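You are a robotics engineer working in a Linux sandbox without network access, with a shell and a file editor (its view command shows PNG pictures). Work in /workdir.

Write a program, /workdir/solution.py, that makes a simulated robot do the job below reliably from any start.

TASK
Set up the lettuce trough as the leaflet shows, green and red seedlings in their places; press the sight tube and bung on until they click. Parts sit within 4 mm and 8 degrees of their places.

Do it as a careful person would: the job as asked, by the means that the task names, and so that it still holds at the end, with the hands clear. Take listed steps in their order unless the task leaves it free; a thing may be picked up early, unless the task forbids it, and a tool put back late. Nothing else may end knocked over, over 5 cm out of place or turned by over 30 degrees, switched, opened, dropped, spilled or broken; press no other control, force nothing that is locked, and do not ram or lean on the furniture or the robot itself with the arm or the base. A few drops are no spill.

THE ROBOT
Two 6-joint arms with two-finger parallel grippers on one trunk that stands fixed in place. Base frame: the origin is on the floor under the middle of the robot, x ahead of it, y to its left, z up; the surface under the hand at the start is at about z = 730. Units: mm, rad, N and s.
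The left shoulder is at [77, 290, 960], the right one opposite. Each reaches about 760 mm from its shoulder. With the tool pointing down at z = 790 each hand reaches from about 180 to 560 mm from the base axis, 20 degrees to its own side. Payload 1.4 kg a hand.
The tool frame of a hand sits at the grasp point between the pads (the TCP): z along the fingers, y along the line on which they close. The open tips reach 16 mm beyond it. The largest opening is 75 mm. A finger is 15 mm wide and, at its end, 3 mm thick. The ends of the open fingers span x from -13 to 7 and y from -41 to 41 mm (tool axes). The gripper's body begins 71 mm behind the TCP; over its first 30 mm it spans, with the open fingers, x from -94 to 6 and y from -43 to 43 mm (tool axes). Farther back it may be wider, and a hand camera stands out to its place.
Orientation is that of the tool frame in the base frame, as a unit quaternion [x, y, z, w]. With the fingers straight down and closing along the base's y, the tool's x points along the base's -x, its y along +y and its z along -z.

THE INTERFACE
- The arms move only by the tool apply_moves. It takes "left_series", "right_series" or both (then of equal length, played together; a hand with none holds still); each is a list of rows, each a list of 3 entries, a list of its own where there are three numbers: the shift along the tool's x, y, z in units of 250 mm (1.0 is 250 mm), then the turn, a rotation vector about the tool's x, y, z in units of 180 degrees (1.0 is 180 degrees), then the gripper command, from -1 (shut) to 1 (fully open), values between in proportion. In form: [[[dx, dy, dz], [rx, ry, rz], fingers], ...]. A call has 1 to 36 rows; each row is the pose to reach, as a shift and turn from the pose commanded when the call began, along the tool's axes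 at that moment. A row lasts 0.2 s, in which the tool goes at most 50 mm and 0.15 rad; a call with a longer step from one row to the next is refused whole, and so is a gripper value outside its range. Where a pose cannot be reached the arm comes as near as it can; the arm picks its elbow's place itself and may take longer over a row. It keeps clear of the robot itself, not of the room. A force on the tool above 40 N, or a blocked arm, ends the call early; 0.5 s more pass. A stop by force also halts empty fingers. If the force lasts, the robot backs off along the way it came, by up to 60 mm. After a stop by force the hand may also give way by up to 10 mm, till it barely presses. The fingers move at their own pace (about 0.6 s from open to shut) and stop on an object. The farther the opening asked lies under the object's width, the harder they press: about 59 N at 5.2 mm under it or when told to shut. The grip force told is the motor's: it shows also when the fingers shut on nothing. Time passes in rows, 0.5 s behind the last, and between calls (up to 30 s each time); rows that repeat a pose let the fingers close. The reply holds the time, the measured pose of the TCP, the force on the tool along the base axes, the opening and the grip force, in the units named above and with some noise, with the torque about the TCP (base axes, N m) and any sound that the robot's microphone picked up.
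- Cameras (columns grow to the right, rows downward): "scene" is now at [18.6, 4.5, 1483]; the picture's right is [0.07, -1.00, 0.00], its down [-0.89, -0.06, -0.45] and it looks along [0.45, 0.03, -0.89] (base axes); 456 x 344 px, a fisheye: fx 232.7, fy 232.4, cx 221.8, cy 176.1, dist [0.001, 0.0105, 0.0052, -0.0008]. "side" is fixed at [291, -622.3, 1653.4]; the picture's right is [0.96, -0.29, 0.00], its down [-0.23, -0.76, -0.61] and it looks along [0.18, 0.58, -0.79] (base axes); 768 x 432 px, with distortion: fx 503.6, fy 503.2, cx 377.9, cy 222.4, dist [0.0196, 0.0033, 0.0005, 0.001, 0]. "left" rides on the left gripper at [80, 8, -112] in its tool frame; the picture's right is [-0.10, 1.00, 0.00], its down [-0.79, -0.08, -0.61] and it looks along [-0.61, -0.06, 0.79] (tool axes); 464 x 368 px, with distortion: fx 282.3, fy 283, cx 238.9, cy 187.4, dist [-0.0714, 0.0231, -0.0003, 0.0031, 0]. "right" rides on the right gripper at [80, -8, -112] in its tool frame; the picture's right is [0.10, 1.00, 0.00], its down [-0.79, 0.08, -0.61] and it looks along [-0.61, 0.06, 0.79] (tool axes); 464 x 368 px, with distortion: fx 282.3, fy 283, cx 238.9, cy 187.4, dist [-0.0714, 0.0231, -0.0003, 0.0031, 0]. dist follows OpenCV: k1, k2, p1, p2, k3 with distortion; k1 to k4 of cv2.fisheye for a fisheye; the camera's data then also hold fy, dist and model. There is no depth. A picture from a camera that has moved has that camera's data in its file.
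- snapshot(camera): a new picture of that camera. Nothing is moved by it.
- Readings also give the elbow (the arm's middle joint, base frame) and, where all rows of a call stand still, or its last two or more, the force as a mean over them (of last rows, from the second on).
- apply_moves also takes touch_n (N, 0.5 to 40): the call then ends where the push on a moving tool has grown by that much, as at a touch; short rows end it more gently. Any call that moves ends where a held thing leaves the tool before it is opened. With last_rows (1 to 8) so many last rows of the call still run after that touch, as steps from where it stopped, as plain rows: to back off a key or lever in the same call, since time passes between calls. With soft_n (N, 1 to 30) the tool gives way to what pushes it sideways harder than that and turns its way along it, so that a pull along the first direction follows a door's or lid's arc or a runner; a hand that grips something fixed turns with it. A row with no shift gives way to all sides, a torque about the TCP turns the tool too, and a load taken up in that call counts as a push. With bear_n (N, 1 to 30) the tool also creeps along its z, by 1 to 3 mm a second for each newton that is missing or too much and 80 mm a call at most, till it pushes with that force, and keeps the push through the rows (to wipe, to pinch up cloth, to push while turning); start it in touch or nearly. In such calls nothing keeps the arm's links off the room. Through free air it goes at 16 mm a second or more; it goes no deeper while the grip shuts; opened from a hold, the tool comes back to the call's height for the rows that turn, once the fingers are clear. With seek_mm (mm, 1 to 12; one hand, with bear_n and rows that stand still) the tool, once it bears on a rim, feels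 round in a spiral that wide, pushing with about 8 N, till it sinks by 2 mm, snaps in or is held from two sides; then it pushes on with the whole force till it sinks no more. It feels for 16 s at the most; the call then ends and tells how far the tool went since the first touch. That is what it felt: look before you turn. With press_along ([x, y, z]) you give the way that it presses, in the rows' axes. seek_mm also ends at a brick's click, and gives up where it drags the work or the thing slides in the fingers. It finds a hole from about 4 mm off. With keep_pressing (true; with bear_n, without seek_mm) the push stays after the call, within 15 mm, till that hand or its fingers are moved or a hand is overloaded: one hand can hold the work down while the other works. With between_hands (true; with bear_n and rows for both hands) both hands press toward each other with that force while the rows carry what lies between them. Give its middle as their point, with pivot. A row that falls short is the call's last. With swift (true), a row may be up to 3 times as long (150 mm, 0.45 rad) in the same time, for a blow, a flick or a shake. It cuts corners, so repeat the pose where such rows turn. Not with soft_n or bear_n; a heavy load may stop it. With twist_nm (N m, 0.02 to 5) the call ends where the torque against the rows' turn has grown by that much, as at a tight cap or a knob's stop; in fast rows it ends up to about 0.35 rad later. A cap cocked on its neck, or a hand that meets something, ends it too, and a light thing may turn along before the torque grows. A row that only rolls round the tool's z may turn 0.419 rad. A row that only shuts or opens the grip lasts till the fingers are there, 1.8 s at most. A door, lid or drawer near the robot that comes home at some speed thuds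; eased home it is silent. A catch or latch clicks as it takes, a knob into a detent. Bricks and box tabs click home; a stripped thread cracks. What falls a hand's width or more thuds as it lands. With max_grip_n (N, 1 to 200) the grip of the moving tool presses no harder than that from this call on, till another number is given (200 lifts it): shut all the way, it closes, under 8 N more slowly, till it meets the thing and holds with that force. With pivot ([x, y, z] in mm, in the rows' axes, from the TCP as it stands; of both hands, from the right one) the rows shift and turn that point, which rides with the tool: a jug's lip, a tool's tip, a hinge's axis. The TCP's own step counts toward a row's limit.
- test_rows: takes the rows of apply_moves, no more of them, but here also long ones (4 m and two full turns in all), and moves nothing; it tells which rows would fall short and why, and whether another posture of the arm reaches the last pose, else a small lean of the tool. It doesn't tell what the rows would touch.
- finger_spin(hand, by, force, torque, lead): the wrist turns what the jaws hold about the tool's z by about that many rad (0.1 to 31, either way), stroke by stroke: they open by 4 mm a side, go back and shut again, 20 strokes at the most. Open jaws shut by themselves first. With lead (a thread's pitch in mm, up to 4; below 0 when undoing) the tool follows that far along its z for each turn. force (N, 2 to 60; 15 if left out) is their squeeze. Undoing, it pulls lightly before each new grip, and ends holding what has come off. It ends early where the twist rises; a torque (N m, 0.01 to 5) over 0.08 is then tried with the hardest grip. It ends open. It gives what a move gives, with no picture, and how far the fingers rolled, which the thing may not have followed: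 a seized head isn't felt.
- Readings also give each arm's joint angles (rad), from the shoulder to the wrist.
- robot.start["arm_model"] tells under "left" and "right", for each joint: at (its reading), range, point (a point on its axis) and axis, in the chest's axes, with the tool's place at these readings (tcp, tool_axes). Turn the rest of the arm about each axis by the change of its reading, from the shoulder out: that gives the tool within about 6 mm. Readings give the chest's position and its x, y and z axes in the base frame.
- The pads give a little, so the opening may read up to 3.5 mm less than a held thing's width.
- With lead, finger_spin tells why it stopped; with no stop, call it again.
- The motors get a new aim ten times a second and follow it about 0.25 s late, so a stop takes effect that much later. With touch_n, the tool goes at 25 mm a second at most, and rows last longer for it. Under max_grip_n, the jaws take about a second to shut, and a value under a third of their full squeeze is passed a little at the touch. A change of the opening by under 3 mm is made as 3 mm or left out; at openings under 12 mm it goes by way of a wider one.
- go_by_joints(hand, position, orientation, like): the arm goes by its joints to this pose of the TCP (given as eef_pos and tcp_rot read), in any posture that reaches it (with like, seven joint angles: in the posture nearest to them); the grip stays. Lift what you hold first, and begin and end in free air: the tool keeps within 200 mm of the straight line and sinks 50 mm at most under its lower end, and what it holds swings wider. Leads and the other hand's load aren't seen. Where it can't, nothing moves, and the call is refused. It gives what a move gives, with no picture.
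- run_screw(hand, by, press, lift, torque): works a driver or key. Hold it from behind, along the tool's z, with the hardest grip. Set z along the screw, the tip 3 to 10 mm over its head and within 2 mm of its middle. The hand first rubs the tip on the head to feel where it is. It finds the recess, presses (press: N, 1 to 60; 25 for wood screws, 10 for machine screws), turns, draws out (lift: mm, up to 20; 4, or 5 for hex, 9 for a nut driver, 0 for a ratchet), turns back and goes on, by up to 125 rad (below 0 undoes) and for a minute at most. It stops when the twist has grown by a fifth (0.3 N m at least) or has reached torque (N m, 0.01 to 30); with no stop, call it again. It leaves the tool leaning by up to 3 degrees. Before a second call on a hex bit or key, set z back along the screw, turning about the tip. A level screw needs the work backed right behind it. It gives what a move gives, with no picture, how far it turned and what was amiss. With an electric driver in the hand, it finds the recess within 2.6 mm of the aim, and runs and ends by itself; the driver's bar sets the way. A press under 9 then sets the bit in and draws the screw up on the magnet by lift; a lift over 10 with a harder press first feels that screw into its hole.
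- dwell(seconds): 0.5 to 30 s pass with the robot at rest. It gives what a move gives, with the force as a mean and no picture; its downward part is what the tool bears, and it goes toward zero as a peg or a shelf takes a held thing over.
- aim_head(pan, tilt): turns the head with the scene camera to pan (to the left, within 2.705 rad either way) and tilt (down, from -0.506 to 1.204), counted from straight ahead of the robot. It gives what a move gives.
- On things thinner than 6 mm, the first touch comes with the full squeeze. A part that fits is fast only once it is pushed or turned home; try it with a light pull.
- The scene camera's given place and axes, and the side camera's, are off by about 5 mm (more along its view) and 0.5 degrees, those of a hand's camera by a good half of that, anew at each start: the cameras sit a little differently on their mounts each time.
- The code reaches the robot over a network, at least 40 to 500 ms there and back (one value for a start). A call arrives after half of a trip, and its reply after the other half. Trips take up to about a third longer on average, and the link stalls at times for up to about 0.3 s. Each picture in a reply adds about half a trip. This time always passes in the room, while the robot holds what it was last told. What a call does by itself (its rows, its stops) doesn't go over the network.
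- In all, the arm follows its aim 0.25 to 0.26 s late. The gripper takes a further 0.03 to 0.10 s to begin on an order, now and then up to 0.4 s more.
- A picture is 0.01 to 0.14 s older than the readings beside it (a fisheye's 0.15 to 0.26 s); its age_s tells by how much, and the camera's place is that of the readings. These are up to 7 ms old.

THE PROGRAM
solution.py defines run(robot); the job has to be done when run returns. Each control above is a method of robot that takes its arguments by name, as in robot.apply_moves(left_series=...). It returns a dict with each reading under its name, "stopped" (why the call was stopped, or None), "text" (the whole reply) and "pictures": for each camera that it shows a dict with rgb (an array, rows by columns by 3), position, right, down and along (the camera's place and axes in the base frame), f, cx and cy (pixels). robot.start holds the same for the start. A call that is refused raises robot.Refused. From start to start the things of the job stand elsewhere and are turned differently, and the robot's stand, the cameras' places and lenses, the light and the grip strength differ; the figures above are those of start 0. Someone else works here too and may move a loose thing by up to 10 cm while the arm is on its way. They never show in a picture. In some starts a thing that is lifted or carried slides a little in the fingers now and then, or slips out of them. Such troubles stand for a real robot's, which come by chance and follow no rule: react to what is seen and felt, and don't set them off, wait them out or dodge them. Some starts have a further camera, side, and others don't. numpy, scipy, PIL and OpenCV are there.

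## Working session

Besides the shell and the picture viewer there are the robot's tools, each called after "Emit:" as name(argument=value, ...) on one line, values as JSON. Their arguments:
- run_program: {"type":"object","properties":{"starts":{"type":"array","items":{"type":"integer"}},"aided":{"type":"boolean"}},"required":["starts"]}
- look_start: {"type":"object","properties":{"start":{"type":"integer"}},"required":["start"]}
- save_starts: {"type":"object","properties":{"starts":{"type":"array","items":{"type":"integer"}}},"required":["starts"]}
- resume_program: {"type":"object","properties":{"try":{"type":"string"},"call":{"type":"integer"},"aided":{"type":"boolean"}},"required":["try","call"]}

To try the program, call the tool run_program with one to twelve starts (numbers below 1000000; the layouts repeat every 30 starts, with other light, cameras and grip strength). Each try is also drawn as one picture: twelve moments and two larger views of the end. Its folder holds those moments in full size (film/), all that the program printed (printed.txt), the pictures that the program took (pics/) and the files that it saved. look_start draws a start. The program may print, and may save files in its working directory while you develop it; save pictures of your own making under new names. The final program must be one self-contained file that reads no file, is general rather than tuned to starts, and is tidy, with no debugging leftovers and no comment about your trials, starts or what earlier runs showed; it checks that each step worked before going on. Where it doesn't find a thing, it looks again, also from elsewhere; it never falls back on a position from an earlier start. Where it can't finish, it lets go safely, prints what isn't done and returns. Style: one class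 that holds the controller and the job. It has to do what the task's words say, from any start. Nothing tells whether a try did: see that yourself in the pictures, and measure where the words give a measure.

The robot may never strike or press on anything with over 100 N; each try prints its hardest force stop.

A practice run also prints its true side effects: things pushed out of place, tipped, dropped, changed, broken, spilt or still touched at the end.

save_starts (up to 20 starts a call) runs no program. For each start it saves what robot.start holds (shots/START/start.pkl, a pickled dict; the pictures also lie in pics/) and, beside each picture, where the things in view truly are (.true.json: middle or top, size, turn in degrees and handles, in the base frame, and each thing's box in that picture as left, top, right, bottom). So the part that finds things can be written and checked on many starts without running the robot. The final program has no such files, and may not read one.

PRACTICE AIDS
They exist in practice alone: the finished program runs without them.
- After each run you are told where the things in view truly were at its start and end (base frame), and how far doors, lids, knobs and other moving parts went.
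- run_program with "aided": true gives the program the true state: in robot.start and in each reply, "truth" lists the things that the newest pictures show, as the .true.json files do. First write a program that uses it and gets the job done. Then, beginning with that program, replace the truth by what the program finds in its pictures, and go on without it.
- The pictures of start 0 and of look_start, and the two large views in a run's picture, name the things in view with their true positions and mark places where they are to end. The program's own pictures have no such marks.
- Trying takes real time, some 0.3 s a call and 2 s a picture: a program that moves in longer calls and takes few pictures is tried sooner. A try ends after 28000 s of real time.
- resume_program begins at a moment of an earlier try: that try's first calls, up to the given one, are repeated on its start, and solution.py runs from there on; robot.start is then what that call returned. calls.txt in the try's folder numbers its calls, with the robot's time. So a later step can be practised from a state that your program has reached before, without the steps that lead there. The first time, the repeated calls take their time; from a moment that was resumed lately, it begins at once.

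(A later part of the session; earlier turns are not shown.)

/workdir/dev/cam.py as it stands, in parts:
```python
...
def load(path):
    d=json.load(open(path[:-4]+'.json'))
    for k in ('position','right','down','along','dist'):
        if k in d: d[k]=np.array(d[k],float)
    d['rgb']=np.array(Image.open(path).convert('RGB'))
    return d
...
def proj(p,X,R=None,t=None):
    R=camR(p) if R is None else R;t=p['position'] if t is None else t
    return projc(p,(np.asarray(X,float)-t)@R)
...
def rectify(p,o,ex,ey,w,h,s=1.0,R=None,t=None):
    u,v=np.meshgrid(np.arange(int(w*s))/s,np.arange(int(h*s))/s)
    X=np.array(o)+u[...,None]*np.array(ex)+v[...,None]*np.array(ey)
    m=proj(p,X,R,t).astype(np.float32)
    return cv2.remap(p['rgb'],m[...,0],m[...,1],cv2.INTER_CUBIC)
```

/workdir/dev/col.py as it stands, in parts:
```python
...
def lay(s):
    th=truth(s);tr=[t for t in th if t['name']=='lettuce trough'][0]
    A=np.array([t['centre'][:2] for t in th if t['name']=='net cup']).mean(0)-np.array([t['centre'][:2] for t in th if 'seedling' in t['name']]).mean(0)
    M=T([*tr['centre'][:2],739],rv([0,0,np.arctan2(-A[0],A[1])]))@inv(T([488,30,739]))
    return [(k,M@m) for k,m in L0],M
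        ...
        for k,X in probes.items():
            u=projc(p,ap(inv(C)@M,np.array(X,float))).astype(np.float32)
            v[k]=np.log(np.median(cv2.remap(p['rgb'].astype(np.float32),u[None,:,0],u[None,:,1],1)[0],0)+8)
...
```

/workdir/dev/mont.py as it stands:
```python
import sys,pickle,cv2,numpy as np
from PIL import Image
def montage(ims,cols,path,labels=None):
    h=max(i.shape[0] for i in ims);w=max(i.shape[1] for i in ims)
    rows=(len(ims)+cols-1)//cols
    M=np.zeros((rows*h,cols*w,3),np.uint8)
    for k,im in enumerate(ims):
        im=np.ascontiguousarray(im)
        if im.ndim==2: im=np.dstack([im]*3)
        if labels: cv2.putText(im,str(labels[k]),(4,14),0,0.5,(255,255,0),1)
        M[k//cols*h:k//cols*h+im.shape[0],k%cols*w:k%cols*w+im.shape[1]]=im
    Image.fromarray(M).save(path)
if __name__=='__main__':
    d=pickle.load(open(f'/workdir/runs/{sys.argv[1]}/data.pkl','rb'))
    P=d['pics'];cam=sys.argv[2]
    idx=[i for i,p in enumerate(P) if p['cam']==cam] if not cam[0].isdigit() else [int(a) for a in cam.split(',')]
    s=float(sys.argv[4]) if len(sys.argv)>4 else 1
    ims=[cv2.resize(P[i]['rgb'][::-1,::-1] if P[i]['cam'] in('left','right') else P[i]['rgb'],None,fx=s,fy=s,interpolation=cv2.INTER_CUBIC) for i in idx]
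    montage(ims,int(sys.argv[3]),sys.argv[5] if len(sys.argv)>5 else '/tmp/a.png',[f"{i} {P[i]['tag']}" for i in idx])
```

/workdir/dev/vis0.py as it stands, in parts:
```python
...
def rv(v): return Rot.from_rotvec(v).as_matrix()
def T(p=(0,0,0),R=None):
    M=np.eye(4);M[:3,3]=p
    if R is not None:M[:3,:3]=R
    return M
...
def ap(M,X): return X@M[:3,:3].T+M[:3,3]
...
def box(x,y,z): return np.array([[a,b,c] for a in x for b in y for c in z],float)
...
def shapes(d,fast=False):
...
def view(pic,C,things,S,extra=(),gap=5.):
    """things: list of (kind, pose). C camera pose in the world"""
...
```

View /tmp/a.png

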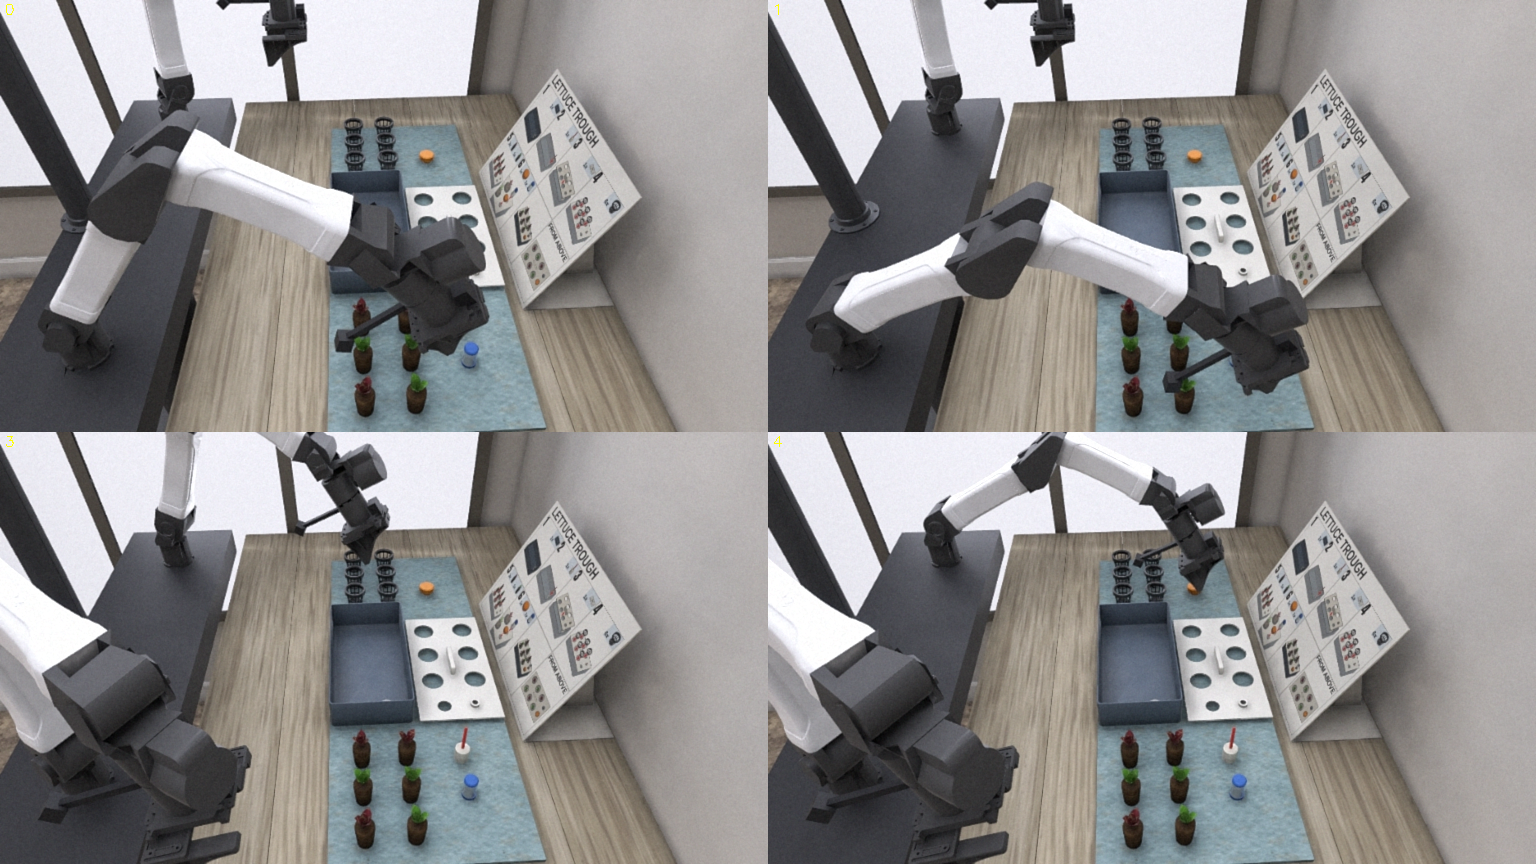

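```bash
cd /workdir/dev; cat > /tmp/o.py <<'E'
import sys;sys.path.insert(0,'/workdir/dev')
from vis0 import *
from cam import proj
from mont import montage
from kin import *
import pickle
D=pickle.load(open('/workdir/runs/008_start8/data.pkl','rb'));P=D['pics']
ims=[]
for i,h in((0,'right'),(1,'right'),(3,'left'),(4,'left')):
    p=P[i];r=p['r'];M=T(r[h+'_eef_pos'],Rot.from_quat(r[h+'_tcp_rot']).as_matrix());s=5
    y=8 if h=='left' else -8
    C=T([80,y,-112],rv([-.4967,-.5476,1.602] if h=='left' else [-.5338,-.4839,1.4158]))
    im=cv2.resize(p['rgb'],None,fx=s,fy=s,interpolation=cv2.INTER_CUBIC)
    im=(255*(im/255.)**.6).astype(np.uint8)
    def ln(X,c):
        U=(proj(p,ap(M,np.array(X,float)))+.5)*s
        cv2.polylines(im,[U.astype(np.int32)],False,c,1,cv2.LINE_AA)
    B=ap(C,box((-10,10),(-10,10),(-20,0)))
    for a in range(8):
        for b in(1,2,4):
            if a&b: ln([B[a],B[a^b]],(255,255,0))
    ln([[0,0,16],[0,0,-71],[0,0,-130]],(255,0,0));ln([ap(C,np.array([0,0,-10.])),[-44,0,-100]],(0,255,0));ln([[-44,0,-71],[-44,0,-165]],(0,255,255))
    ln([[7,50,-72],[7,-50,-72],[-94,-50,-72],[-94,50,-72],[7,50,-72]],(255,0,255))
    u=(proj(p,ap(M,np.array([0,0,-90.])))*s).astype(int)
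    ims.append(im[max(u[1]-280,0):max(u[1]-280,0)+520,u[0]-400:u[0]+360])
montage(ims,2,'/tmp/a.png')
E
python3 /tmp/o.py; ls /workdir/runs/004_start2 /workdir/runs/004_start2/pics | head -50; python3 - <<'E'
import pickle,numpy as np
for r in ('005_start8',):
    P=pickle.load(open(f'/workdir/runs/{r}/data.pkl','rb'))['pics']
    print(r,[(i,p['cam'],p['tag'],p['position'].round().tolist()) for i,p in enumerate(P)])
E
```

```text
/workdir/runs/004_start2:
calls.txt
film
film.png
pics
printed.txt
solution.py

/workdir/runs/004_start2/pics:
000_left.json
000_left.png
000_right.json
000_right.png
000_scene.json
000_scene.png
000_side.json
000_side.png
003_scene.json
003_scene.png
007_left.json
007_left.png
009_left.json
009_left.png
015_right.json
015_right.png
017_right.json
017_right.png
005_start8 [(0, 'scene', '', [29.0, -0.0, 1493.0]), (1, 'side', '', [465.0, -762.0, 1530.0]), (2, 'right', '', [245.0, -310.0, 1063.0]), (3, 'right', '', [338.0, -290.0, 1034.0]), (4, 'right', '', [377.0, -288.0, 1001.0]), (5, 'right', '', [442.0, -287.0, 973.0]), (6, 'right', '', [516.0, -270.0, 939.0]), (7, 'right', '', [519.0, -254.0, 907.0]), (8, 'side', '', [465.0, -762.0, 1530.0]), (9, 'right', '', [487.0, -188.0, 952.0]), (10, 'right', '', [424.0, -144.0, 981.0]), (11, 'right', '', [415.0, -140.0, 970.0]), (12, 'right', '', [354.0, -70.0, 991.0]), (13, 'right', '', [450.0, -116.0, 944.0]), (14, 'right', '', [505.0, -121.0, 902.0]), (15, 'side', '', [465.0, -762.0, 1530.0]), (16, 'right', '', [519.0, -84.0, 864.0]), (17, 'side', '', [465.0, -762.0, 1530.0]), (18, 'right', '', [503.0, -226.0, 911.0]), (19, 'right', '', [386.0, -105.0, 983.0]), (20, 'right', '', [315.0, -137.0, 1041.0]), (21, 'right', '', [167.0, -454.0, 1090.0]), (22, 'left', '', [244.0, 310.0, 1064.0]), (23, 'left',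 '', [334.0, 346.0, 1016.0]), (24, 'left', '', [372.0, 349.0, 967.0]), (25, 'left', '', [432.0, 351.0, 952.0]), (26, 'left', '', [496.0, 310.0, 923.0]), (27, 'left', '', [531.0, 301.0, 865.0]), (28, 'side', '', [465.0, -762.0, 1530.0]), (29, 'left', '', [484.0, 237.0, 934.0]), (30, 'left', '', [428.0, 170.0, 979.0]), (31, 'left', '', [411.0, 141.0, 976.0]), (32, 'left', '', [353.0, 69.0, 992.0]), (33, 'left', '', [447.0, 139.0, 944.0]), (34, 'left', '', [499.0, 142.0, 902.0]), (35, 'side', '', [465.0, -762.0, 1530.0]), (36, 'left', '', [504.0, 54.0, 861.0]), (37, 'side', '', [465.0, -762.0, 1530.0]), (38, 'left', '', [504.0, 266.0, 926.0]), (39, 'left', '', [386.0, 104.0, 991.0]), (40, 'left', '', [313.0, 139.0, 1043.0]), (41, 'left', '', [186.0, 458.0, 1094.0])]
```

View /tmp/a.png

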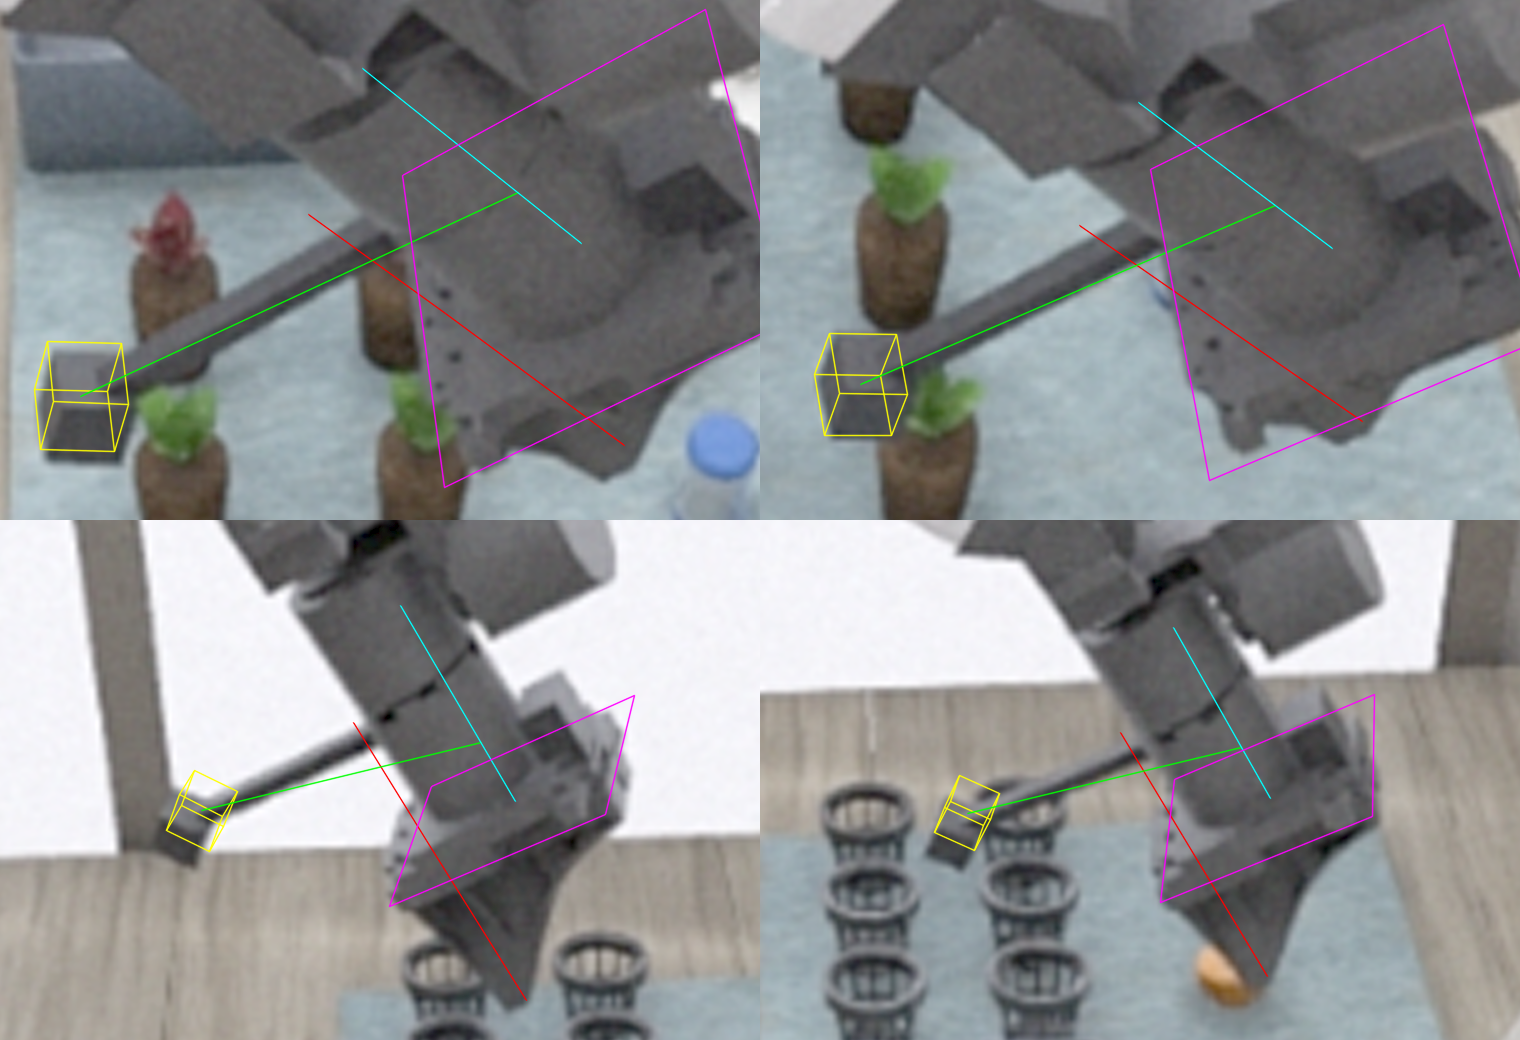

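```bash
cd /workdir/dev; python3 mont.py 005_start8 9,13,14,16,18,6 3 1.15; python3 - <<'E'
import sys;sys.path.insert(0,'/workdir/dev')
from cam import *
from mont import montage
ims=[]
for s in range(30):
    p=load(f'/workdir/shots/{s}/pics/000_side.png')
    import col
    L,M=col.lay(s)
    o=M[:3,:3]@np.array([815,-20,845.])+M[:3,3]
    ims.append(rectify(p,o,M[:3,:3]@[0,-1,0],M[:3,:3]@[-.472,0,-.882],190,130,1.3))
montage(ims,6,'/tmp/b.png',list(range(30)))
E
```

```text
right [ 203.5 -260.6  988.9] [249.7, -254.0, 859.1] [0.171, 0.267, 0.0, 2.115, 1.035, 1.536, 0.166] [  79.92   -8.07 -112.13]
right [ 203.5 -259.8  988.9] [249.4, -253.4, 858.9] [0.175, 0.267, 0.0, 2.115, 1.035, 1.536, 0.168] [  79.7    -7.74 -112.41]
right [ 203.4 -259.5  988.7] [249.4, -253.2, 858.8] [0.175, 0.267, 0.0, 2.117, 1.033, 1.536, 0.171] [  79.74   -8.14 -112.27]
right [ 203.2 -259.2  988.4] [249.3, -252.6, 858.7] [0.175, 0.265, 0.0, 2.119, 1.031, 1.532, 0.171] [  79.58   -7.82 -112.24]
right [ 203.2 -259.2  988.4] [249.2, -252.6, 858.7] [0.175, 0.265, 0.0, 2.119, 1.033, 1.532, 0.171] [  79.71   -7.82 -112.1 ]
left [205.8 305.4 986.3] [254.8, 297.3, 856.8] [0.005, 0.255, 0.0, 2.133, 1.009, 1.564, 0.01] [  80.      8.   -113.02]
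left [205.7 305.8 986.3] [254.7, 297.5, 856.8] [0.005, 0.255, 0.0, 2.133, 1.009, 1.564, 0.009] [  80.01    8.07 -113.02]
left [205.6 305.7 986.3] [254.6, 297.4, 856.8] [0.005, 0.253, 0.0, 2.133, 1.009, 1.564, 0.009] [  80.01    8.07 -113.02]
left [205.6 305.6 986.1] [254.4, 297.6, 856.7] [0.005, 0.253, 0.0, 2.135, 1.011, 1.564, 0.007] [  79.82    7.4  -112.98]
left [205.5 305.7 986.1] [254.3, 297.6, 856.7] [0.005, 0.253, 0.0, 2.135, 1.011, 1.564, 0.007] [  80.04    7.5  -112.82]
```

View /tmp/a.png

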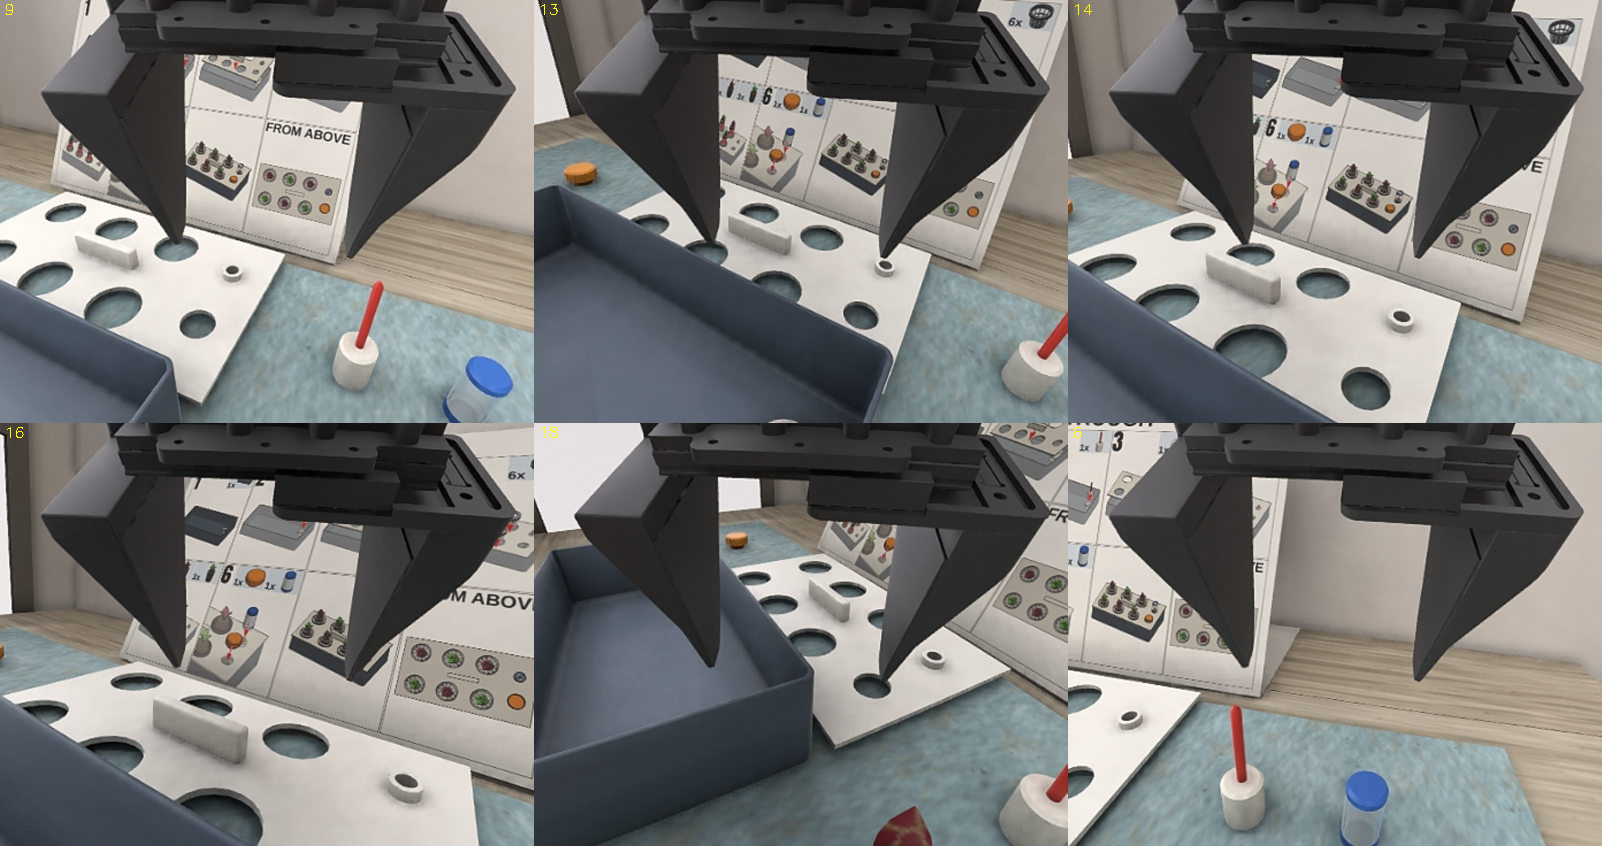

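View /tmp/b.png

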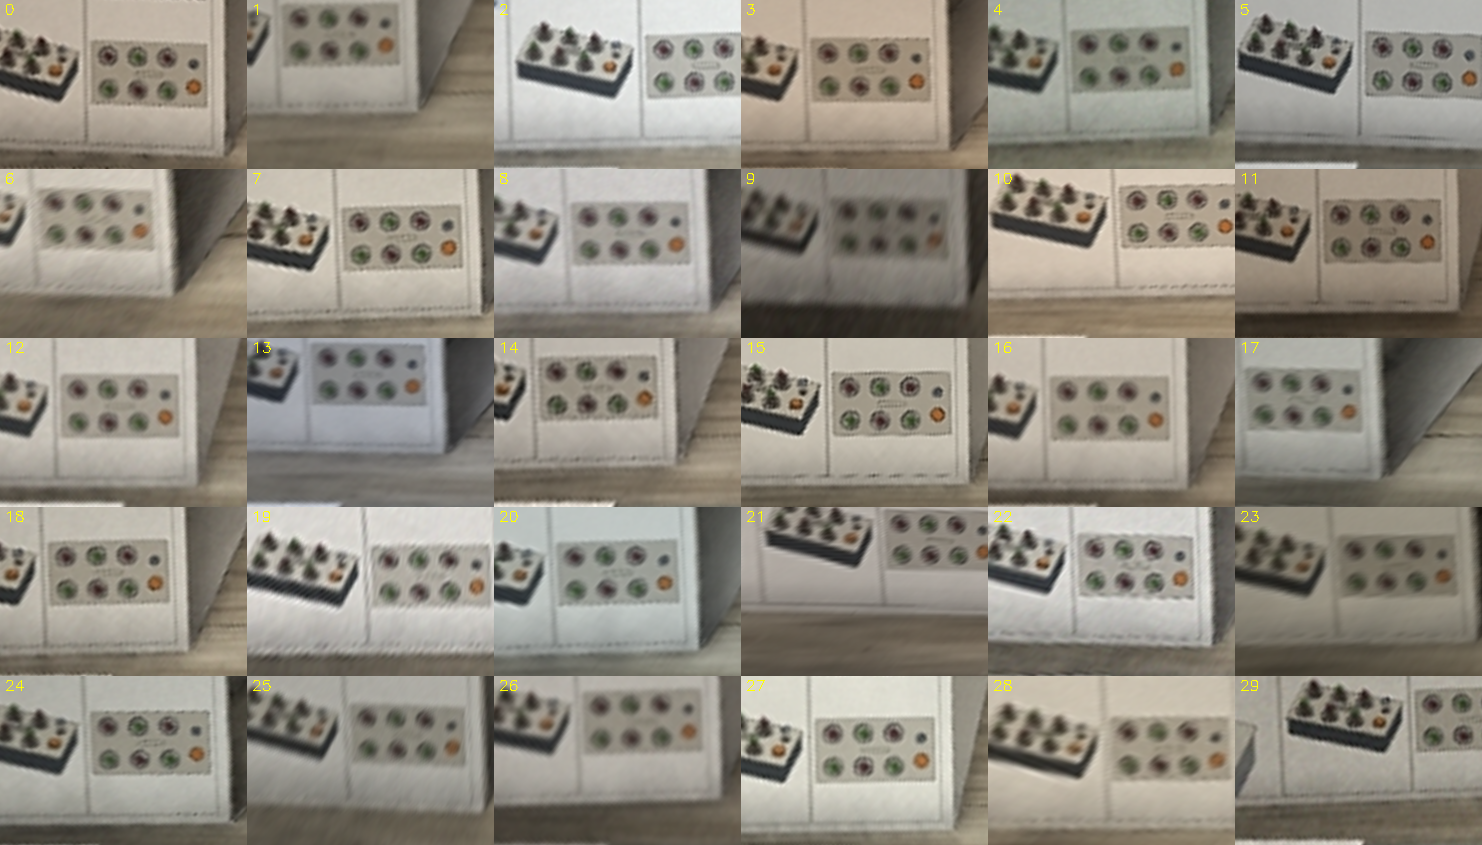

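```bash
mkdir -p /workdir/dev/src; cd /workdir/dev/src; cat > 00_head.py <<'E'
"""Sets up the lettuce trough: float, lid, net cups, seedlings, bung and sight tube.

One Kalman filter holds the places of all things together with the errors of both arms and of the
cameras. Every picture corrects it by matching the outlines of the parts. Units: mm, rad, N.
"""
from types import SimpleNamespace as Record

import cv2
import numpy as np
from scipy.spatial import ConvexHull
from scipy.spatial.transform import Rotation

# The robot. Lists run over the six joints that turn, from the shoulder to the wrist.
TABLE_HEIGHT = 730.0
JOINTS = [0, 1, 3, 4, 5, 6]
STIFFNESS = np.array([80.0, 80.0, 80.0, 10.0, 10.0, 10.0]) * 1000   # N mm per rad
FRICTION = np.array([6.0, 19.0, 13.0, 13.0, 9.0, 9.0]) / 1000       # first guess of a moving joint's lag
RUN_UP = np.array([8.0, 16.0, 14.0, 16.0, 12.0, 12.0]) / 1000       # shortest stroke that ends cleanly
MID_POSTURE = np.array([0.0, 0.8, 1.3, 0.5, 1.57, 0.0])
STRAIGHTEST_ELBOW = 0.55
WIDEST = 75.0
FINGERTIP = np.array([6.0, 0.0, 15.0])
# Cuts through a finger: z, x of its far edge and its thickness. Its near edge is at x = 7.
FINGER = np.array([[15, -3.5, 2.8], [5, -13, 4.5], [-13, -25, 7.3], [-38, -42, 18], [-54, -44, 25], [-64, -44, 25]])
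# The fingers' outlines as the right hand's camera sees them, y counted from the pad.
FINGER_OUTLINES = {
    1: [[7.4, 24.3, -63.5], [6.2, 25.5, -54.6], [6.8, 7.4, -12.9], [6.6, 2.8, 14.1], [6.2, 0.2, 14.5],
        [-3.4, 0, 14], [-12.9, 0, 5], [-28.2, 0, -17.1], [-42.3, 0, -38.5]],
    -1: [[-38.1, 0, -36], [-27.7, 0, -17.4], [-13.9, 0, 5.2], [-3.5, 0, 14.8], [6.4, 0, 14.4],
         [6.4, -2.6, 14.2], [7.1, -7.1, -13.5], [7, -22.2, -49.6], [7, -22.9, -54.4], [5.9, -23.7, -71]]}

# The kit. The frame of a part lies in the middle of its foot; trough and lid have the fittings at -y.
RIM_HEIGHT, FLOOR_HEIGHT, RING_HEIGHT = 65.0, 3.0, 14.0
PLATE_BOTTOM, PLATE_TOP, SPIGOT_TOP = 7.0, 10.0, 17.0
CUP_SHOULDER, CUP_FLOOR, CUP_TOP = 33.0, 2.0, 44.0
BUNG_SHOULDER = 7.5
CUP_HOLES = [(x, y) for x in (44.0, -44.0) for y in (108.0, 30.0, -48.0)]
FILL_HOLE, SPIGOT = (-30.0, -118.0), (30.0, -118.0)

# Colours as (brightness, red - green, blue - green) of log values, relative to the mat.
WHITE, BLACK, SOIL = (0.35, 0.16, -0.05), (-1.2, 0.09, 0.02), (-1.15, 0.38, -0.31)
ORANGE, BLUE, SCARLET = (-0.15, 0.58, -0.9), (-0.18, -0.28, 0.5), (-0.64, 1.0, -0.08)
SLATE = (-0.55, 0.02, 0.12)
LEAVES = {"red": (-1.2, 0.7, -0.08), "green": (-0.9, -0.22, -0.8)}
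# Mixes of red, green and blue in which a part stands out from what lies behind it.
LIGHTER, DARKER = (0.34, 0.33, 0.33), (-0.34, -0.33, -0.33)
REDDER, BLUER, YELLOWER = (1.0, -0.5, -0.5), (-0.7, -0.3, 1.0), (0.7, 0.0, -0.7)
BROWNER, GREYER, COOLER = (0.2, -0.5, -0.7), (-0.5, -0.7, 0.2), (-1.5, 0.6, 0.9)


E
cat > 10_geom.py <<'E'
def rot(vector):
    return cv2.Rodrigues(np.asarray(vector, float))[0]


def rotvec(matrix):
    return Rotation.from_matrix(matrix).as_rotvec()


def pose(position=(0, 0, 0), axes=np.eye(3)):
    place = np.eye(4)
    place[:3, :3], place[:3, 3] = axes, position
    return place


def nudge(step):
    return pose(step[:3], rot(step[3:]))


def inverse(place):
    return pose(-place[:3, :3].T @ place[:3, 3], place[:3, :3].T)


def carry(place, points):
    return np.asarray(points) @ place[:3, :3].T + place[:3, 3]


def raised(place, height):
    return pose([0, 0, height]) @ place


def between(start, end, share):
    turn = rotvec(start[:3, :3].T @ end[:3, :3])
    return pose(start[:3, 3] + share * (end[:3, 3] - start[:3, 3]), start[:3, :3] @ rot(share * turn))


def apart(start, end):
    """Distance and angle between two poses."""
    return np.linalg.norm(end[:3, 3] - start[:3, 3]), np.linalg.norm(rotvec(start[:3, :3].T @ end[:3, :3]))


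def lean(place):
    return np.arccos(np.clip(place[2, 2], -1, 1))


def heading(place):
    return np.arctan2(-place[0, 1], place[1, 1])


def hand_axes(yaw, tilt):
    """Tool axes with a level closing line and the fingers leaning ahead by tilt."""
    return rot([0, 0, yaw]) @ rot([0, -tilt, 0]) @ np.diag([-1.0, 1.0, -1.0])


def twists(place):
    """Turns a small step in a frame's own axes into a motion (v, w) that moves a point X by v + w x X."""
    axes = place[:3, :3]
    return np.block([[axes, np.cross(place[:3, 3], axes.T).T], [np.zeros((3, 3)), axes]])


def unit(vectors):
    return vectors / (np.linalg.norm(vectors, axis=-1, keepdims=True) + 1e-12)


def forward(arm, joints):
    """The tool's pose at these joint angles, with a point on each joint's axis and that axis."""
    link, points, axes = np.eye(4), [], []
    for point, axis, angle in zip(arm.points, arm.axes, joints - arm.at):
        points.append(carry(link, point))
        axes.append(link[:3, :3] @ axis)
        turn = rot(axis * angle)
        link = link @ pose(point - turn @ point, turn)
    return link @ arm.home, np.array(points), np.array(axes)


def backward(arm, goal, joints):
    """Joint angles near the given ones that put the tool at goal, and by how far they miss it."""
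    for _ in range(30):
        tool, points, axes = forward(arm, joints)
        error = np.r_[goal[:3, 3] - tool[:3, 3], 200 * rotvec(goal[:3, :3] @ tool[:3, :3].T)]
        if np.abs(error).max() < 0.02:
            break
        slope = np.c_[np.cross(axes, tool[:3, 3] - points), 200 * axes].T
        step = np.linalg.solve(slope.T @ slope + 20 * np.eye(6), slope.T @ error)
        joints = np.clip(joints + step * min(1, 0.3 / np.abs(step).max()), arm.lowest, arm.highest)
    return joints, np.linalg.norm(error)


def weight_torques(arm, joints):
    """Rough torque of the arm's own weight on each joint, in N m."""
    tool, points, axes = forward(arm, joints)
    middles = np.vstack([points[0], (points[1:4] + points[2:5]) / 2, points[5], points[5] + 50 * tool[:3, 2]])
    weights = np.outer([0, 1.5, 1.0, 0.45, 0.4, 0.6], [0, 0, -9.81e-3])
    return np.array([axes[j] @ np.cross(middles[j:] - points[j], weights[j:]).sum(0) for j in range(6)])


def circle(radius, z, centre=(0, 0), corners=24):
    angles = np.arange(corners) * 2 * np.pi / corners
    radius *= 1 + (np.pi / corners) ** 2 / 3
    return np.c_[centre[0] + radius * np.cos(angles), centre[1] + radius * np.sin(angles), np.full(corners, z)]


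def lathe(*profile, centre=(0, 0), corners=24):
    return np.vstack([circle(radius, z, centre, corners) for radius, z in profile])


def lattice(xs, ys, zs):
    return np.array([[x, y, z] for x in xs for y in ys for z in zs], float)


def rectangle(x, y, z):
    return np.array([[x, y, z], [x, -y, z], [-x, -y, z], [-x, y, z]], float)


def solid(points, cue=None, colour=None, hollow=False):
    """A convex piece. With a cue its outline is looked for; a hollow one neither hides nor blocks."""
    hull = ConvexHull(points)
    faces, corner = np.nonzero(hull.neighbors > np.arange(len(hull.simplices))[:, None])
    centre = points.mean(0)
    return Record(points=points, cue=cue, colour=colour, hollow=hollow, centre=centre, faces=hull.equations,
                  radius=np.linalg.norm(points - centre, axis=1).max(),
                  planes=np.unique(hull.equations.round(3), axis=0),
                  sides=np.c_[faces, hull.neighbors[faces, corner]],
                  starts=points[hull.simplices[faces, (corner + 1) % 3]],
                  ends=points[hull.simplices[faces, (corner + 2) % 3]])


def rim(points, cue, wall=0.0, wall_weight=0.3):
    """A level edge that runs with the material on its right, above a wall of that height."""
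    return Record(starts=points, ends=np.roll(points, -1, 0), cue=cue, wall=wall, wall_weight=wall_weight)


def shape(solids=(), rims=(), lines=(), slack=0.25):
    """Slack is how far the real outline may lie from this one."""
    return Record(solids=solids, rims=rims, lines=lines, slack=slack)


def kit_shapes():
    plate = PLATE_TOP - PLATE_BOTTOM
    holes = [circle(22.3, PLATE_TOP, hole) for hole in CUP_HOLES] + [circle(14, PLATE_TOP, FILL_HOLE)]
    tub = np.vstack([lathe((8, 0), (8, RIM_HEIGHT), centre=corner, corners=12) for corner in rectangle(72, 142, 0)])
    walls = [lattice((k * 77, k * 80), (-146, 146), (0, RIM_HEIGHT)) for k in (-1, 1)]
    walls += [lattice((-76, 76), (k * 147, k * 150), (0, RIM_HEIGHT)) for k in (-1, 1)]
    return {
        "mat": shape(rims=[rim(rectangle(170, 429, 0), COOLER, 0, 1)], slack=1.0),
        "trough": shape([solid(tub, GREYER, SLATE, hollow=True), *map(solid, walls),
                         solid(lathe((18, FLOOR_HEIGHT), (18, RING_HEIGHT), centre=SPIGOT), LIGHTER, hollow=True)],
                        [rim(circle(14, RING_HEIGHT, SPIGOT), LIGHTER, 0, 0)], slack=0.35),
        "lid": shape([solid(lattice((-82, 82), (-152, 152), (PLATE_BOTTOM, PLATE_TOP))),
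                      solid(lattice((-5, 5), (-30, 30), (PLATE_TOP, 33))),
                      solid(lathe((9, PLATE_TOP), (9, SPIGOT_TOP), centre=SPIGOT, corners=12))],
                     [rim(edge, LIGHTER, plate) for edge in holes + [rectangle(82, 152, PLATE_TOP)]]
                     + [rim(circle(5.6, SPIGOT_TOP, SPIGOT), LIGHTER, 0, 0.5)]),
        "float": shape([solid(lathe((11.9, 0), (12.9, 1), (12.9, 29), (10.9, 31)), LIGHTER, WHITE),
                        solid(lathe((2.9, 31), (2.9, 83.5), (0.8, 87.5), corners=12), REDDER, SCARLET)]),
        "cup": shape([solid(lathe((25.1, CUP_SHOULDER), (25.1, CUP_TOP - 1), (24.1, CUP_TOP)), DARKER, BLACK),
                      solid(lathe((16.8, 0), (21, CUP_SHOULDER)), DARKER, BLACK)]),
        "seedling": shape([solid(lathe((13.3, 0), (16, 40), (15.7, 47.5)), BROWNER, SOIL),
                           solid(lathe((5, 49), (15, 58), (15, 68), (5, 77), corners=8))], slack=0.4),
        "bung": shape([solid(lathe((18.1, BUNG_SHOULDER), (18.1, 18), (16.1, 20)), YELLOWER, ORANGE),
                       solid(lathe((13, 0), (13, BUNG_SHOULDER)))]),
        "tube": shape([solid(lathe((12.4, 40), (12.4, 43), (10.4, 45)), BLUER, BLUE),
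                       solid(lathe((12.4, 0), (12.4, 5)), BLUER), solid(lathe((11.4, 5), (11.4, 40)))]),
    }


def finger_points(sign):
    return np.array([[x, sign * y, z] for z, far, thick in FINGER for x in (7, far) for y in (0, thick)])


def outline(form, eye, gap):
    """Points on a shape's outline as seen from eye, about gap (rad) apart, or None if it shows none."""
    pieces = [(line[:-1], line[1:], DARKER, 1.0, -1) for line in form.lines]
    for index, piece in enumerate(form.solids):
        if piece.cue is not None:
            front = piece.faces @ np.r_[eye, 1] > 0
            border = front[piece.sides[:, 0]] != front[piece.sides[:, 1]]
            starts, ends = piece.starts[border], piece.ends[border]
            flip = (np.cross(starts - eye, ends - eye) @ (piece.centre - eye) < 0)[:, None]
            pieces.append((np.where(flip, ends, starts), np.where(flip, starts, ends), piece.cue, 1.0, index))
    for edge in form.rims:
        if eye[2] > edge.starts[0, 2] + 5:
            outward = unit(np.cross([0, 0, 1], edge.ends - edge.starts))
            walled = (outward * unit(eye - edge.starts)).sum(1) > 0.1
            drop = [0, 0, edge.wall / 2]
            pieces.append((edge.starts[~walled], edge.ends[~walled], edge.cue, 1.0, -1))
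            pieces.append((edge.starts[walled] - drop, edge.ends[walled] - drop, edge.cue, edge.wall_weight, -1))
    columns = []
    for starts, ends, cue, weight, index in pieces:
        if len(starts) and weight:
            lengths = np.linalg.norm(unit(starts - eye) - unit(ends - eye), axis=1) + 1e-9
            count = max(4, int(lengths.sum() / gap))
            along = np.interp((np.arange(count) + 0.5) / count * lengths.sum(), np.r_[0, lengths.cumsum()],
                              np.arange(len(lengths) + 1))
            k = along.astype(int)
            columns.append((starts[k] + (along - k)[:, None] * (ends - starts)[k], unit(ends - starts)[k],
                            np.tile(cue, (count, 1)), np.full(count, weight), np.full(count, index)))
    if not columns:
        return None
    return Record(**dict(zip(("points", "tangents", "cues", "weights", "pieces"), map(np.concatenate, zip(*columns)))))


def subset(edges, keep):
    return Record(**{name: column[keep] for name, column in vars(edges).items()})


def crossed(piece, eye, points, grow, beyond):
    """Which rays from the eye enter a solid, grown by a margin, before they are that far beyond their point."""
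    lengths = np.linalg.norm(points - eye, axis=1)
    rays = (points - eye) / lengths[:, None]
    offset = piece.centre - eye
    hit = offset @ offset - (rays @ offset) ** 2 < (piece.radius + grow) ** 2
    if hit.any():
        slopes = rays[hit] @ piece.planes[:, :3].T
        steps = (grow - piece.planes @ np.r_[eye, 1]) / np.where(slopes == 0, 1e-12, slopes)
        enter, leave = np.where(slopes < 0, steps, 0).max(1), np.where(slopes >= 0, steps, 1e9).min(1)
        hit[hit] = (enter < leave) & (enter < lengths[hit] + beyond)
    return hit


def project(picture, points):
    """Pixels of points given in the camera's axes."""
    depth = np.maximum(points[..., 2], 1.0)
    x, y, d = points[..., 0] / depth, points[..., 1] / depth, picture["dist"]
    r2 = x * x + y * y
    if picture["model"] == "fisheye":
        radius = np.sqrt(r2) + 1e-12
        angle = np.arctan(radius)
        scale = angle * np.polyval([*d[::-1], 1], angle ** 2) / radius
        u, v = x * scale, y * scale
    else:
        scale = 1 + r2 * (d[0] + r2 * (d[1] + r2 * d[4]))
        u = x * scale + 2 * d[2] * x * y + d[3] * (r2 + 2 * x * x)
        v = y * scale + d[2] * (r2 + 2 * y * y) + 2 * d[3] * x * y
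    return np.stack([picture["f"] * u + picture["cx"], picture["fy"] * v + picture["cy"]], -1)


def framed(picture, points, border=4):
    pixels = project(picture, points)
    size = np.array(picture["rgb"].shape[1::-1])
    inside = ((pixels > border) & (pixels < size - 1 - border)).all(-1)
    return inside & (points[..., 2] > 25) & (np.hypot(points[..., 0], points[..., 1]) < 1.5 * points[..., 2])


def given_pose(picture):
    axes = np.array([picture["right"], picture["down"], picture["along"]]).T
    return pose(picture["position"], Rotation.from_matrix(axes).as_matrix())


def sample(image, pixels):
    grid = np.atleast_2d(pixels[..., 0]).astype(np.float32), np.atleast_2d(pixels[..., 1]).astype(np.float32)
    return cv2.remap(image, *grid, cv2.INTER_LINEAR, borderMode=cv2.BORDER_REPLICATE).reshape(*pixels.shape[:-1], -1)


def tone(logs):
    return np.stack([logs.mean(-1), logs[..., 0] - logs[..., 1], logs[..., 2] - logs[..., 1]], -1)


def likeness(tones, colour):
    spread = np.array([0.3, 0.12, 0.15]) + 0.3 * np.abs(colour)
    return np.exp(-0.5 * (((tones - colour) / spread) ** 2).sum(-1))


def contrast(view, pixels, normals, cues, half=1.5):
    """How well the picture shows an edge at these pixels, from -0.3 to 1."""
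    step = sample(view.logs, pixels - half * normals) - sample(view.logs, pixels + half * normals)
    return np.clip((step * cues).sum(-1) / 0.25, -0.3, 1)


def find_edges(view, pixels, normals, cues, reach):
    """The offset of the best edge along each normal, within its reach, and that edge's strength."""
    steps = np.arange(-reach.max() - 1.5, reach.max() + 1.6, 0.5)
    line = pixels[:, None] + steps[:, None] * normals[:, None]
    across = (normals[:, ::-1] * [-1, 1])[:, None]
    profile = sum(sample(view.image, line + k * across) for k in (-1, 0, 1)) / 3
    value = (profile * cues[:, None]).sum(2)
    slope = (value[:, :-4] - value[:, 4:] + value[:, 1:-3] - value[:, 3:-1]) / 2
    strength, steps = slope / (profile.mean(2)[:, 2:-2] + 20), steps[2:-2]
    score = (np.minimum(strength, 0.25) + 0.3 * strength) * np.exp(-0.5 * (steps / reach[:, None]) ** 2)
    peak = (slope[:, 1:-1] >= slope[:, :-2]) & (slope[:, 1:-1] > slope[:, 2:]) & (abs(steps[1:-1]) <= reach[:, None])
    best, rows = np.where(peak, score[:, 1:-1], -1).argmax(1) + 1, np.arange(len(pixels))
    before, top, after = (slope[rows, best + k] for k in (-1, 0, 1))
    offset = steps[best] + 0.5 * np.clip(0.5 * (before - after) / np.minimum(before - 2 * top + after, -1e-6), -1, 1)
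    return offset, np.where(peak[rows, best - 1], strength[rows, best], 0)


E
cat > 20_filter.py <<'E'
class TroughJob:
    """Estimates where everything is, moves the arms and does the job."""

    def __init__(self, robot):
        self.robot = robot
        self.reading = robot.start
        self.state, self.spread = np.zeros(0), np.zeros((0, 0))
        self.shapes = kit_shapes()
        self.table = self.new_body(None, pose([0, 0, TABLE_HEIGHT]), [0, 0, 12, 0, 0, 0])
        self.head = self.new_body(None, np.eye(4), [5, 5, 8, 0.01, 0.01, 0.01], name="scene", mat_tone=None)
        self.left, self.right = self.new_arm("left", 1), self.new_arm("right", -1)
        self.things = []
        self.mat = self.trough = self.lid = None

    # ---- The filter: unknowns, and the frames that depend on them

    def allot(self, sigmas):
        slots = np.arange(len(sigmas)) + len(self.state)
        self.state = np.r_[self.state, np.zeros(len(sigmas))]
        self.spread = np.pad(self.spread, (0, len(sigmas)))
        self.spread[slots, slots] = np.square(sigmas)
        return slots

    def new_body(self, parent, base, sigmas, **more):
        """A frame that lies near base in its parent's frame."""
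        return Record(key=object(), parent=parent, base=base, slots=self.allot(sigmas), side=None, **more)

    def new_arm(self, side, sign):
        start, model = self.robot.start, self.robot.start["arm_model"][side]
        chest = pose(start["chest position"], Rotation.from_matrix(np.transpose(start["chest axes"])).as_matrix())
        limits, at = np.array(model["range"])[JOINTS], np.array(model["at"])[JOINTS]
        home = chest @ pose(model["tcp"], Rotation.from_matrix(np.transpose(model["tool_axes"])).as_matrix())
        arm = Record(
            side=side, sign=sign, at=at, lowest=limits[:, 0], highest=limits[:, 1], home=home,
            points=carry(chest, np.array(model["point"])[JOINTS]),
            axes=unit(np.array(model["axis"])[JOINTS] @ chest[:3, :3].T),
            joints=at, joints_seen=at, way=np.zeros(6), command=home, opening=WIDEST, held=None,
            width=start[side + "_gripper_width"], lag=np.array([-FRICTION, FRICTION]),
            # Per joint: zero, scale, give under weight, backlash, and what changes with every move.
            joint_errors=np.array([self.allot(np.broadcast_to(sigmas, 6)) for sigmas in (
                0.035, 0.015, [0.003, 0.003, 0.005, 0.01, 0.01, 0.01], 0.003, 0.002)]),
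            foot_errors=self.allot([6, 6, 6, 0.01, 0.01, 0.01]), tool_errors=self.allot([2, 2, 2, 0.01, 0.01, 0.01]))
        arm.camera = self.new_body(arm, inverse(home) @ given_pose(start["pictures"][side]),
                                   [2.5, 2.5, 3.5, 0.004, 0.004, 0.004], name=side, mat_tone=None)
        arm.fingers = [self.new_body(arm, np.eye(4), [0] * 6, kind="finger", sign=k, form=shape(
            [solid(finger_points(k))], lines=[(np.array(FINGER_OUTLINES[-k * sign]) * [1, -sign, 1])[::sign]]))
            for k in (1, -1)]
        arm.palm = self.new_body(arm, np.eye(4), [0] * 6, kind="palm",
                                 form=shape([solid(lattice((-94, 7), (-62, 62), (-130, -63)))]))
        return arm

    def joint_terms(self, arm, joints, way):
        """What each joint error is multiplied by."""
        return np.array([np.ones(6), joints - MID_POSTURE, weight_torques(arm, joints), way, np.ones(6)])

    def foot(self, arm):
        return pose(arm.points[0]) @ nudge(self.state[arm.foot_errors]) @ pose(-arm.points[0])

    def frame(self, body):
        """The true pose of a body or a hand, and the motion that each unknown gives it."""
        motions = np.zeros((6, len(self.state)))
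        if body is None:
            return np.eye(4), motions
        if body.side:
            terms = self.joint_terms(body, body.joints, body.way)
            tool, points, axes = forward(body, body.joints + (terms * self.state[body.joint_errors]).sum(0))
            place = self.foot(body) @ tool @ nudge(self.state[body.tool_errors])
            motions[:, body.joint_errors] = np.c_[np.cross(points, axes), axes].T[:, None] * terms
            motions[:, body.foot_errors] = twists(pose(body.points[0]))
            motions[:, body.tool_errors] = twists(place)
            return place, motions
        place, motions = self.frame(body.parent)
        place = place @ body.base @ nudge(self.state[body.slots])
        motions[:, body.slots] = twists(place)
        return place, motions

    def place(self, body):
        return self.frame(body)[0]

    def loosen(self, body, sigmas, pivot=np.eye(4)):
        """Adds doubt about a body's place, along and about the axes of a pivot given in its own frame."""
        modes = twists(pivot) * sigmas
        self.spread[np.ix_(body.slots, body.slots)] += modes @ modes.T

    def assume(self, body, parent, place, sigmas, pivot=np.eye(4)):
        """Forgets where a body was and takes it to be near this place, riding on parent."""
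        body.parent, body.base = parent, inverse(self.place(parent)) @ place
        self.state[body.slots] = 0
        self.spread[body.slots] = self.spread[:, body.slots] = 0
        self.loosen(body, sigmas, pivot)

    def let_drift(self, arm):
        """The part of an arm's error that no term explains changes as the arm moves."""
        kept = np.exp(-np.linalg.norm(arm.joints - arm.joints_seen) / 0.3) * 0.93
        slots, arm.joints_seen = arm.joint_errors[-1], arm.joints
        self.state[slots] *= kept
        self.spread[slots] *= kept
        self.spread[:, slots] *= kept
        self.spread[slots, slots] += (1 - kept ** 2) * np.square([0.002, 0.003, 0.003, 0.004, 0.004, 0.004])
        self.spread[arm.tool_errors, arm.tool_errors] += np.square([0.2, 0.2, 0.2, 0.0003, 0.0003, 0.0003])

E
cat > 30_vision.py <<'E'
    # ---- Seeing

    def take(self, camera):
        picture = self.robot.snapshot(camera=camera.name)["pictures"][camera.name]
        if camera.parent:
            arm = camera.parent
            arm.joints = backward(arm, given_pose(picture) @ inverse(camera.base), arm.joints)[0]
        else:
            camera.base = given_pose(picture)
        for arm in (self.left, self.right):
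            self.let_drift(arm)
            for finger in arm.fingers:
                finger.base = pose([0, finger.sign * arm.width / 2, 0])
        image = picture["rgb"].astype(np.float32)
        return Record(camera=camera, picture=picture, image=image, logs=np.log(cv2.GaussianBlur(image, (0, 0), 0.6) + 8))

    def screens(self, view):
        """All that can hide something: bodies with their inverse poses, and balls that cover the arms."""
        bodies, balls = [thing for thing in self.things if not thing.lost], []
        for arm in (self.left, self.right):
            bodies += [*arm.fingers, arm.palm]
            if arm is not view.camera.parent:
                tool, joints = self.place(arm), forward(arm, arm.joints)[1]
                chain = np.vstack([joints[1:], carry(tool, [-44, 0, -90])])
                balls += [[*point, 62] for a, b in zip(chain, chain[1:]) for point in np.linspace(a, b, 6)]
                balls += [[*carry(tool, [x, 0, -120]), 26] for x in (10, 35, 60, 88)]
        return [(body, inverse(self.place(body))) for body in bodies], np.array(balls)

    def in_sight(self, view, points, screens, owner=None):
        camera = self.place(view.camera)
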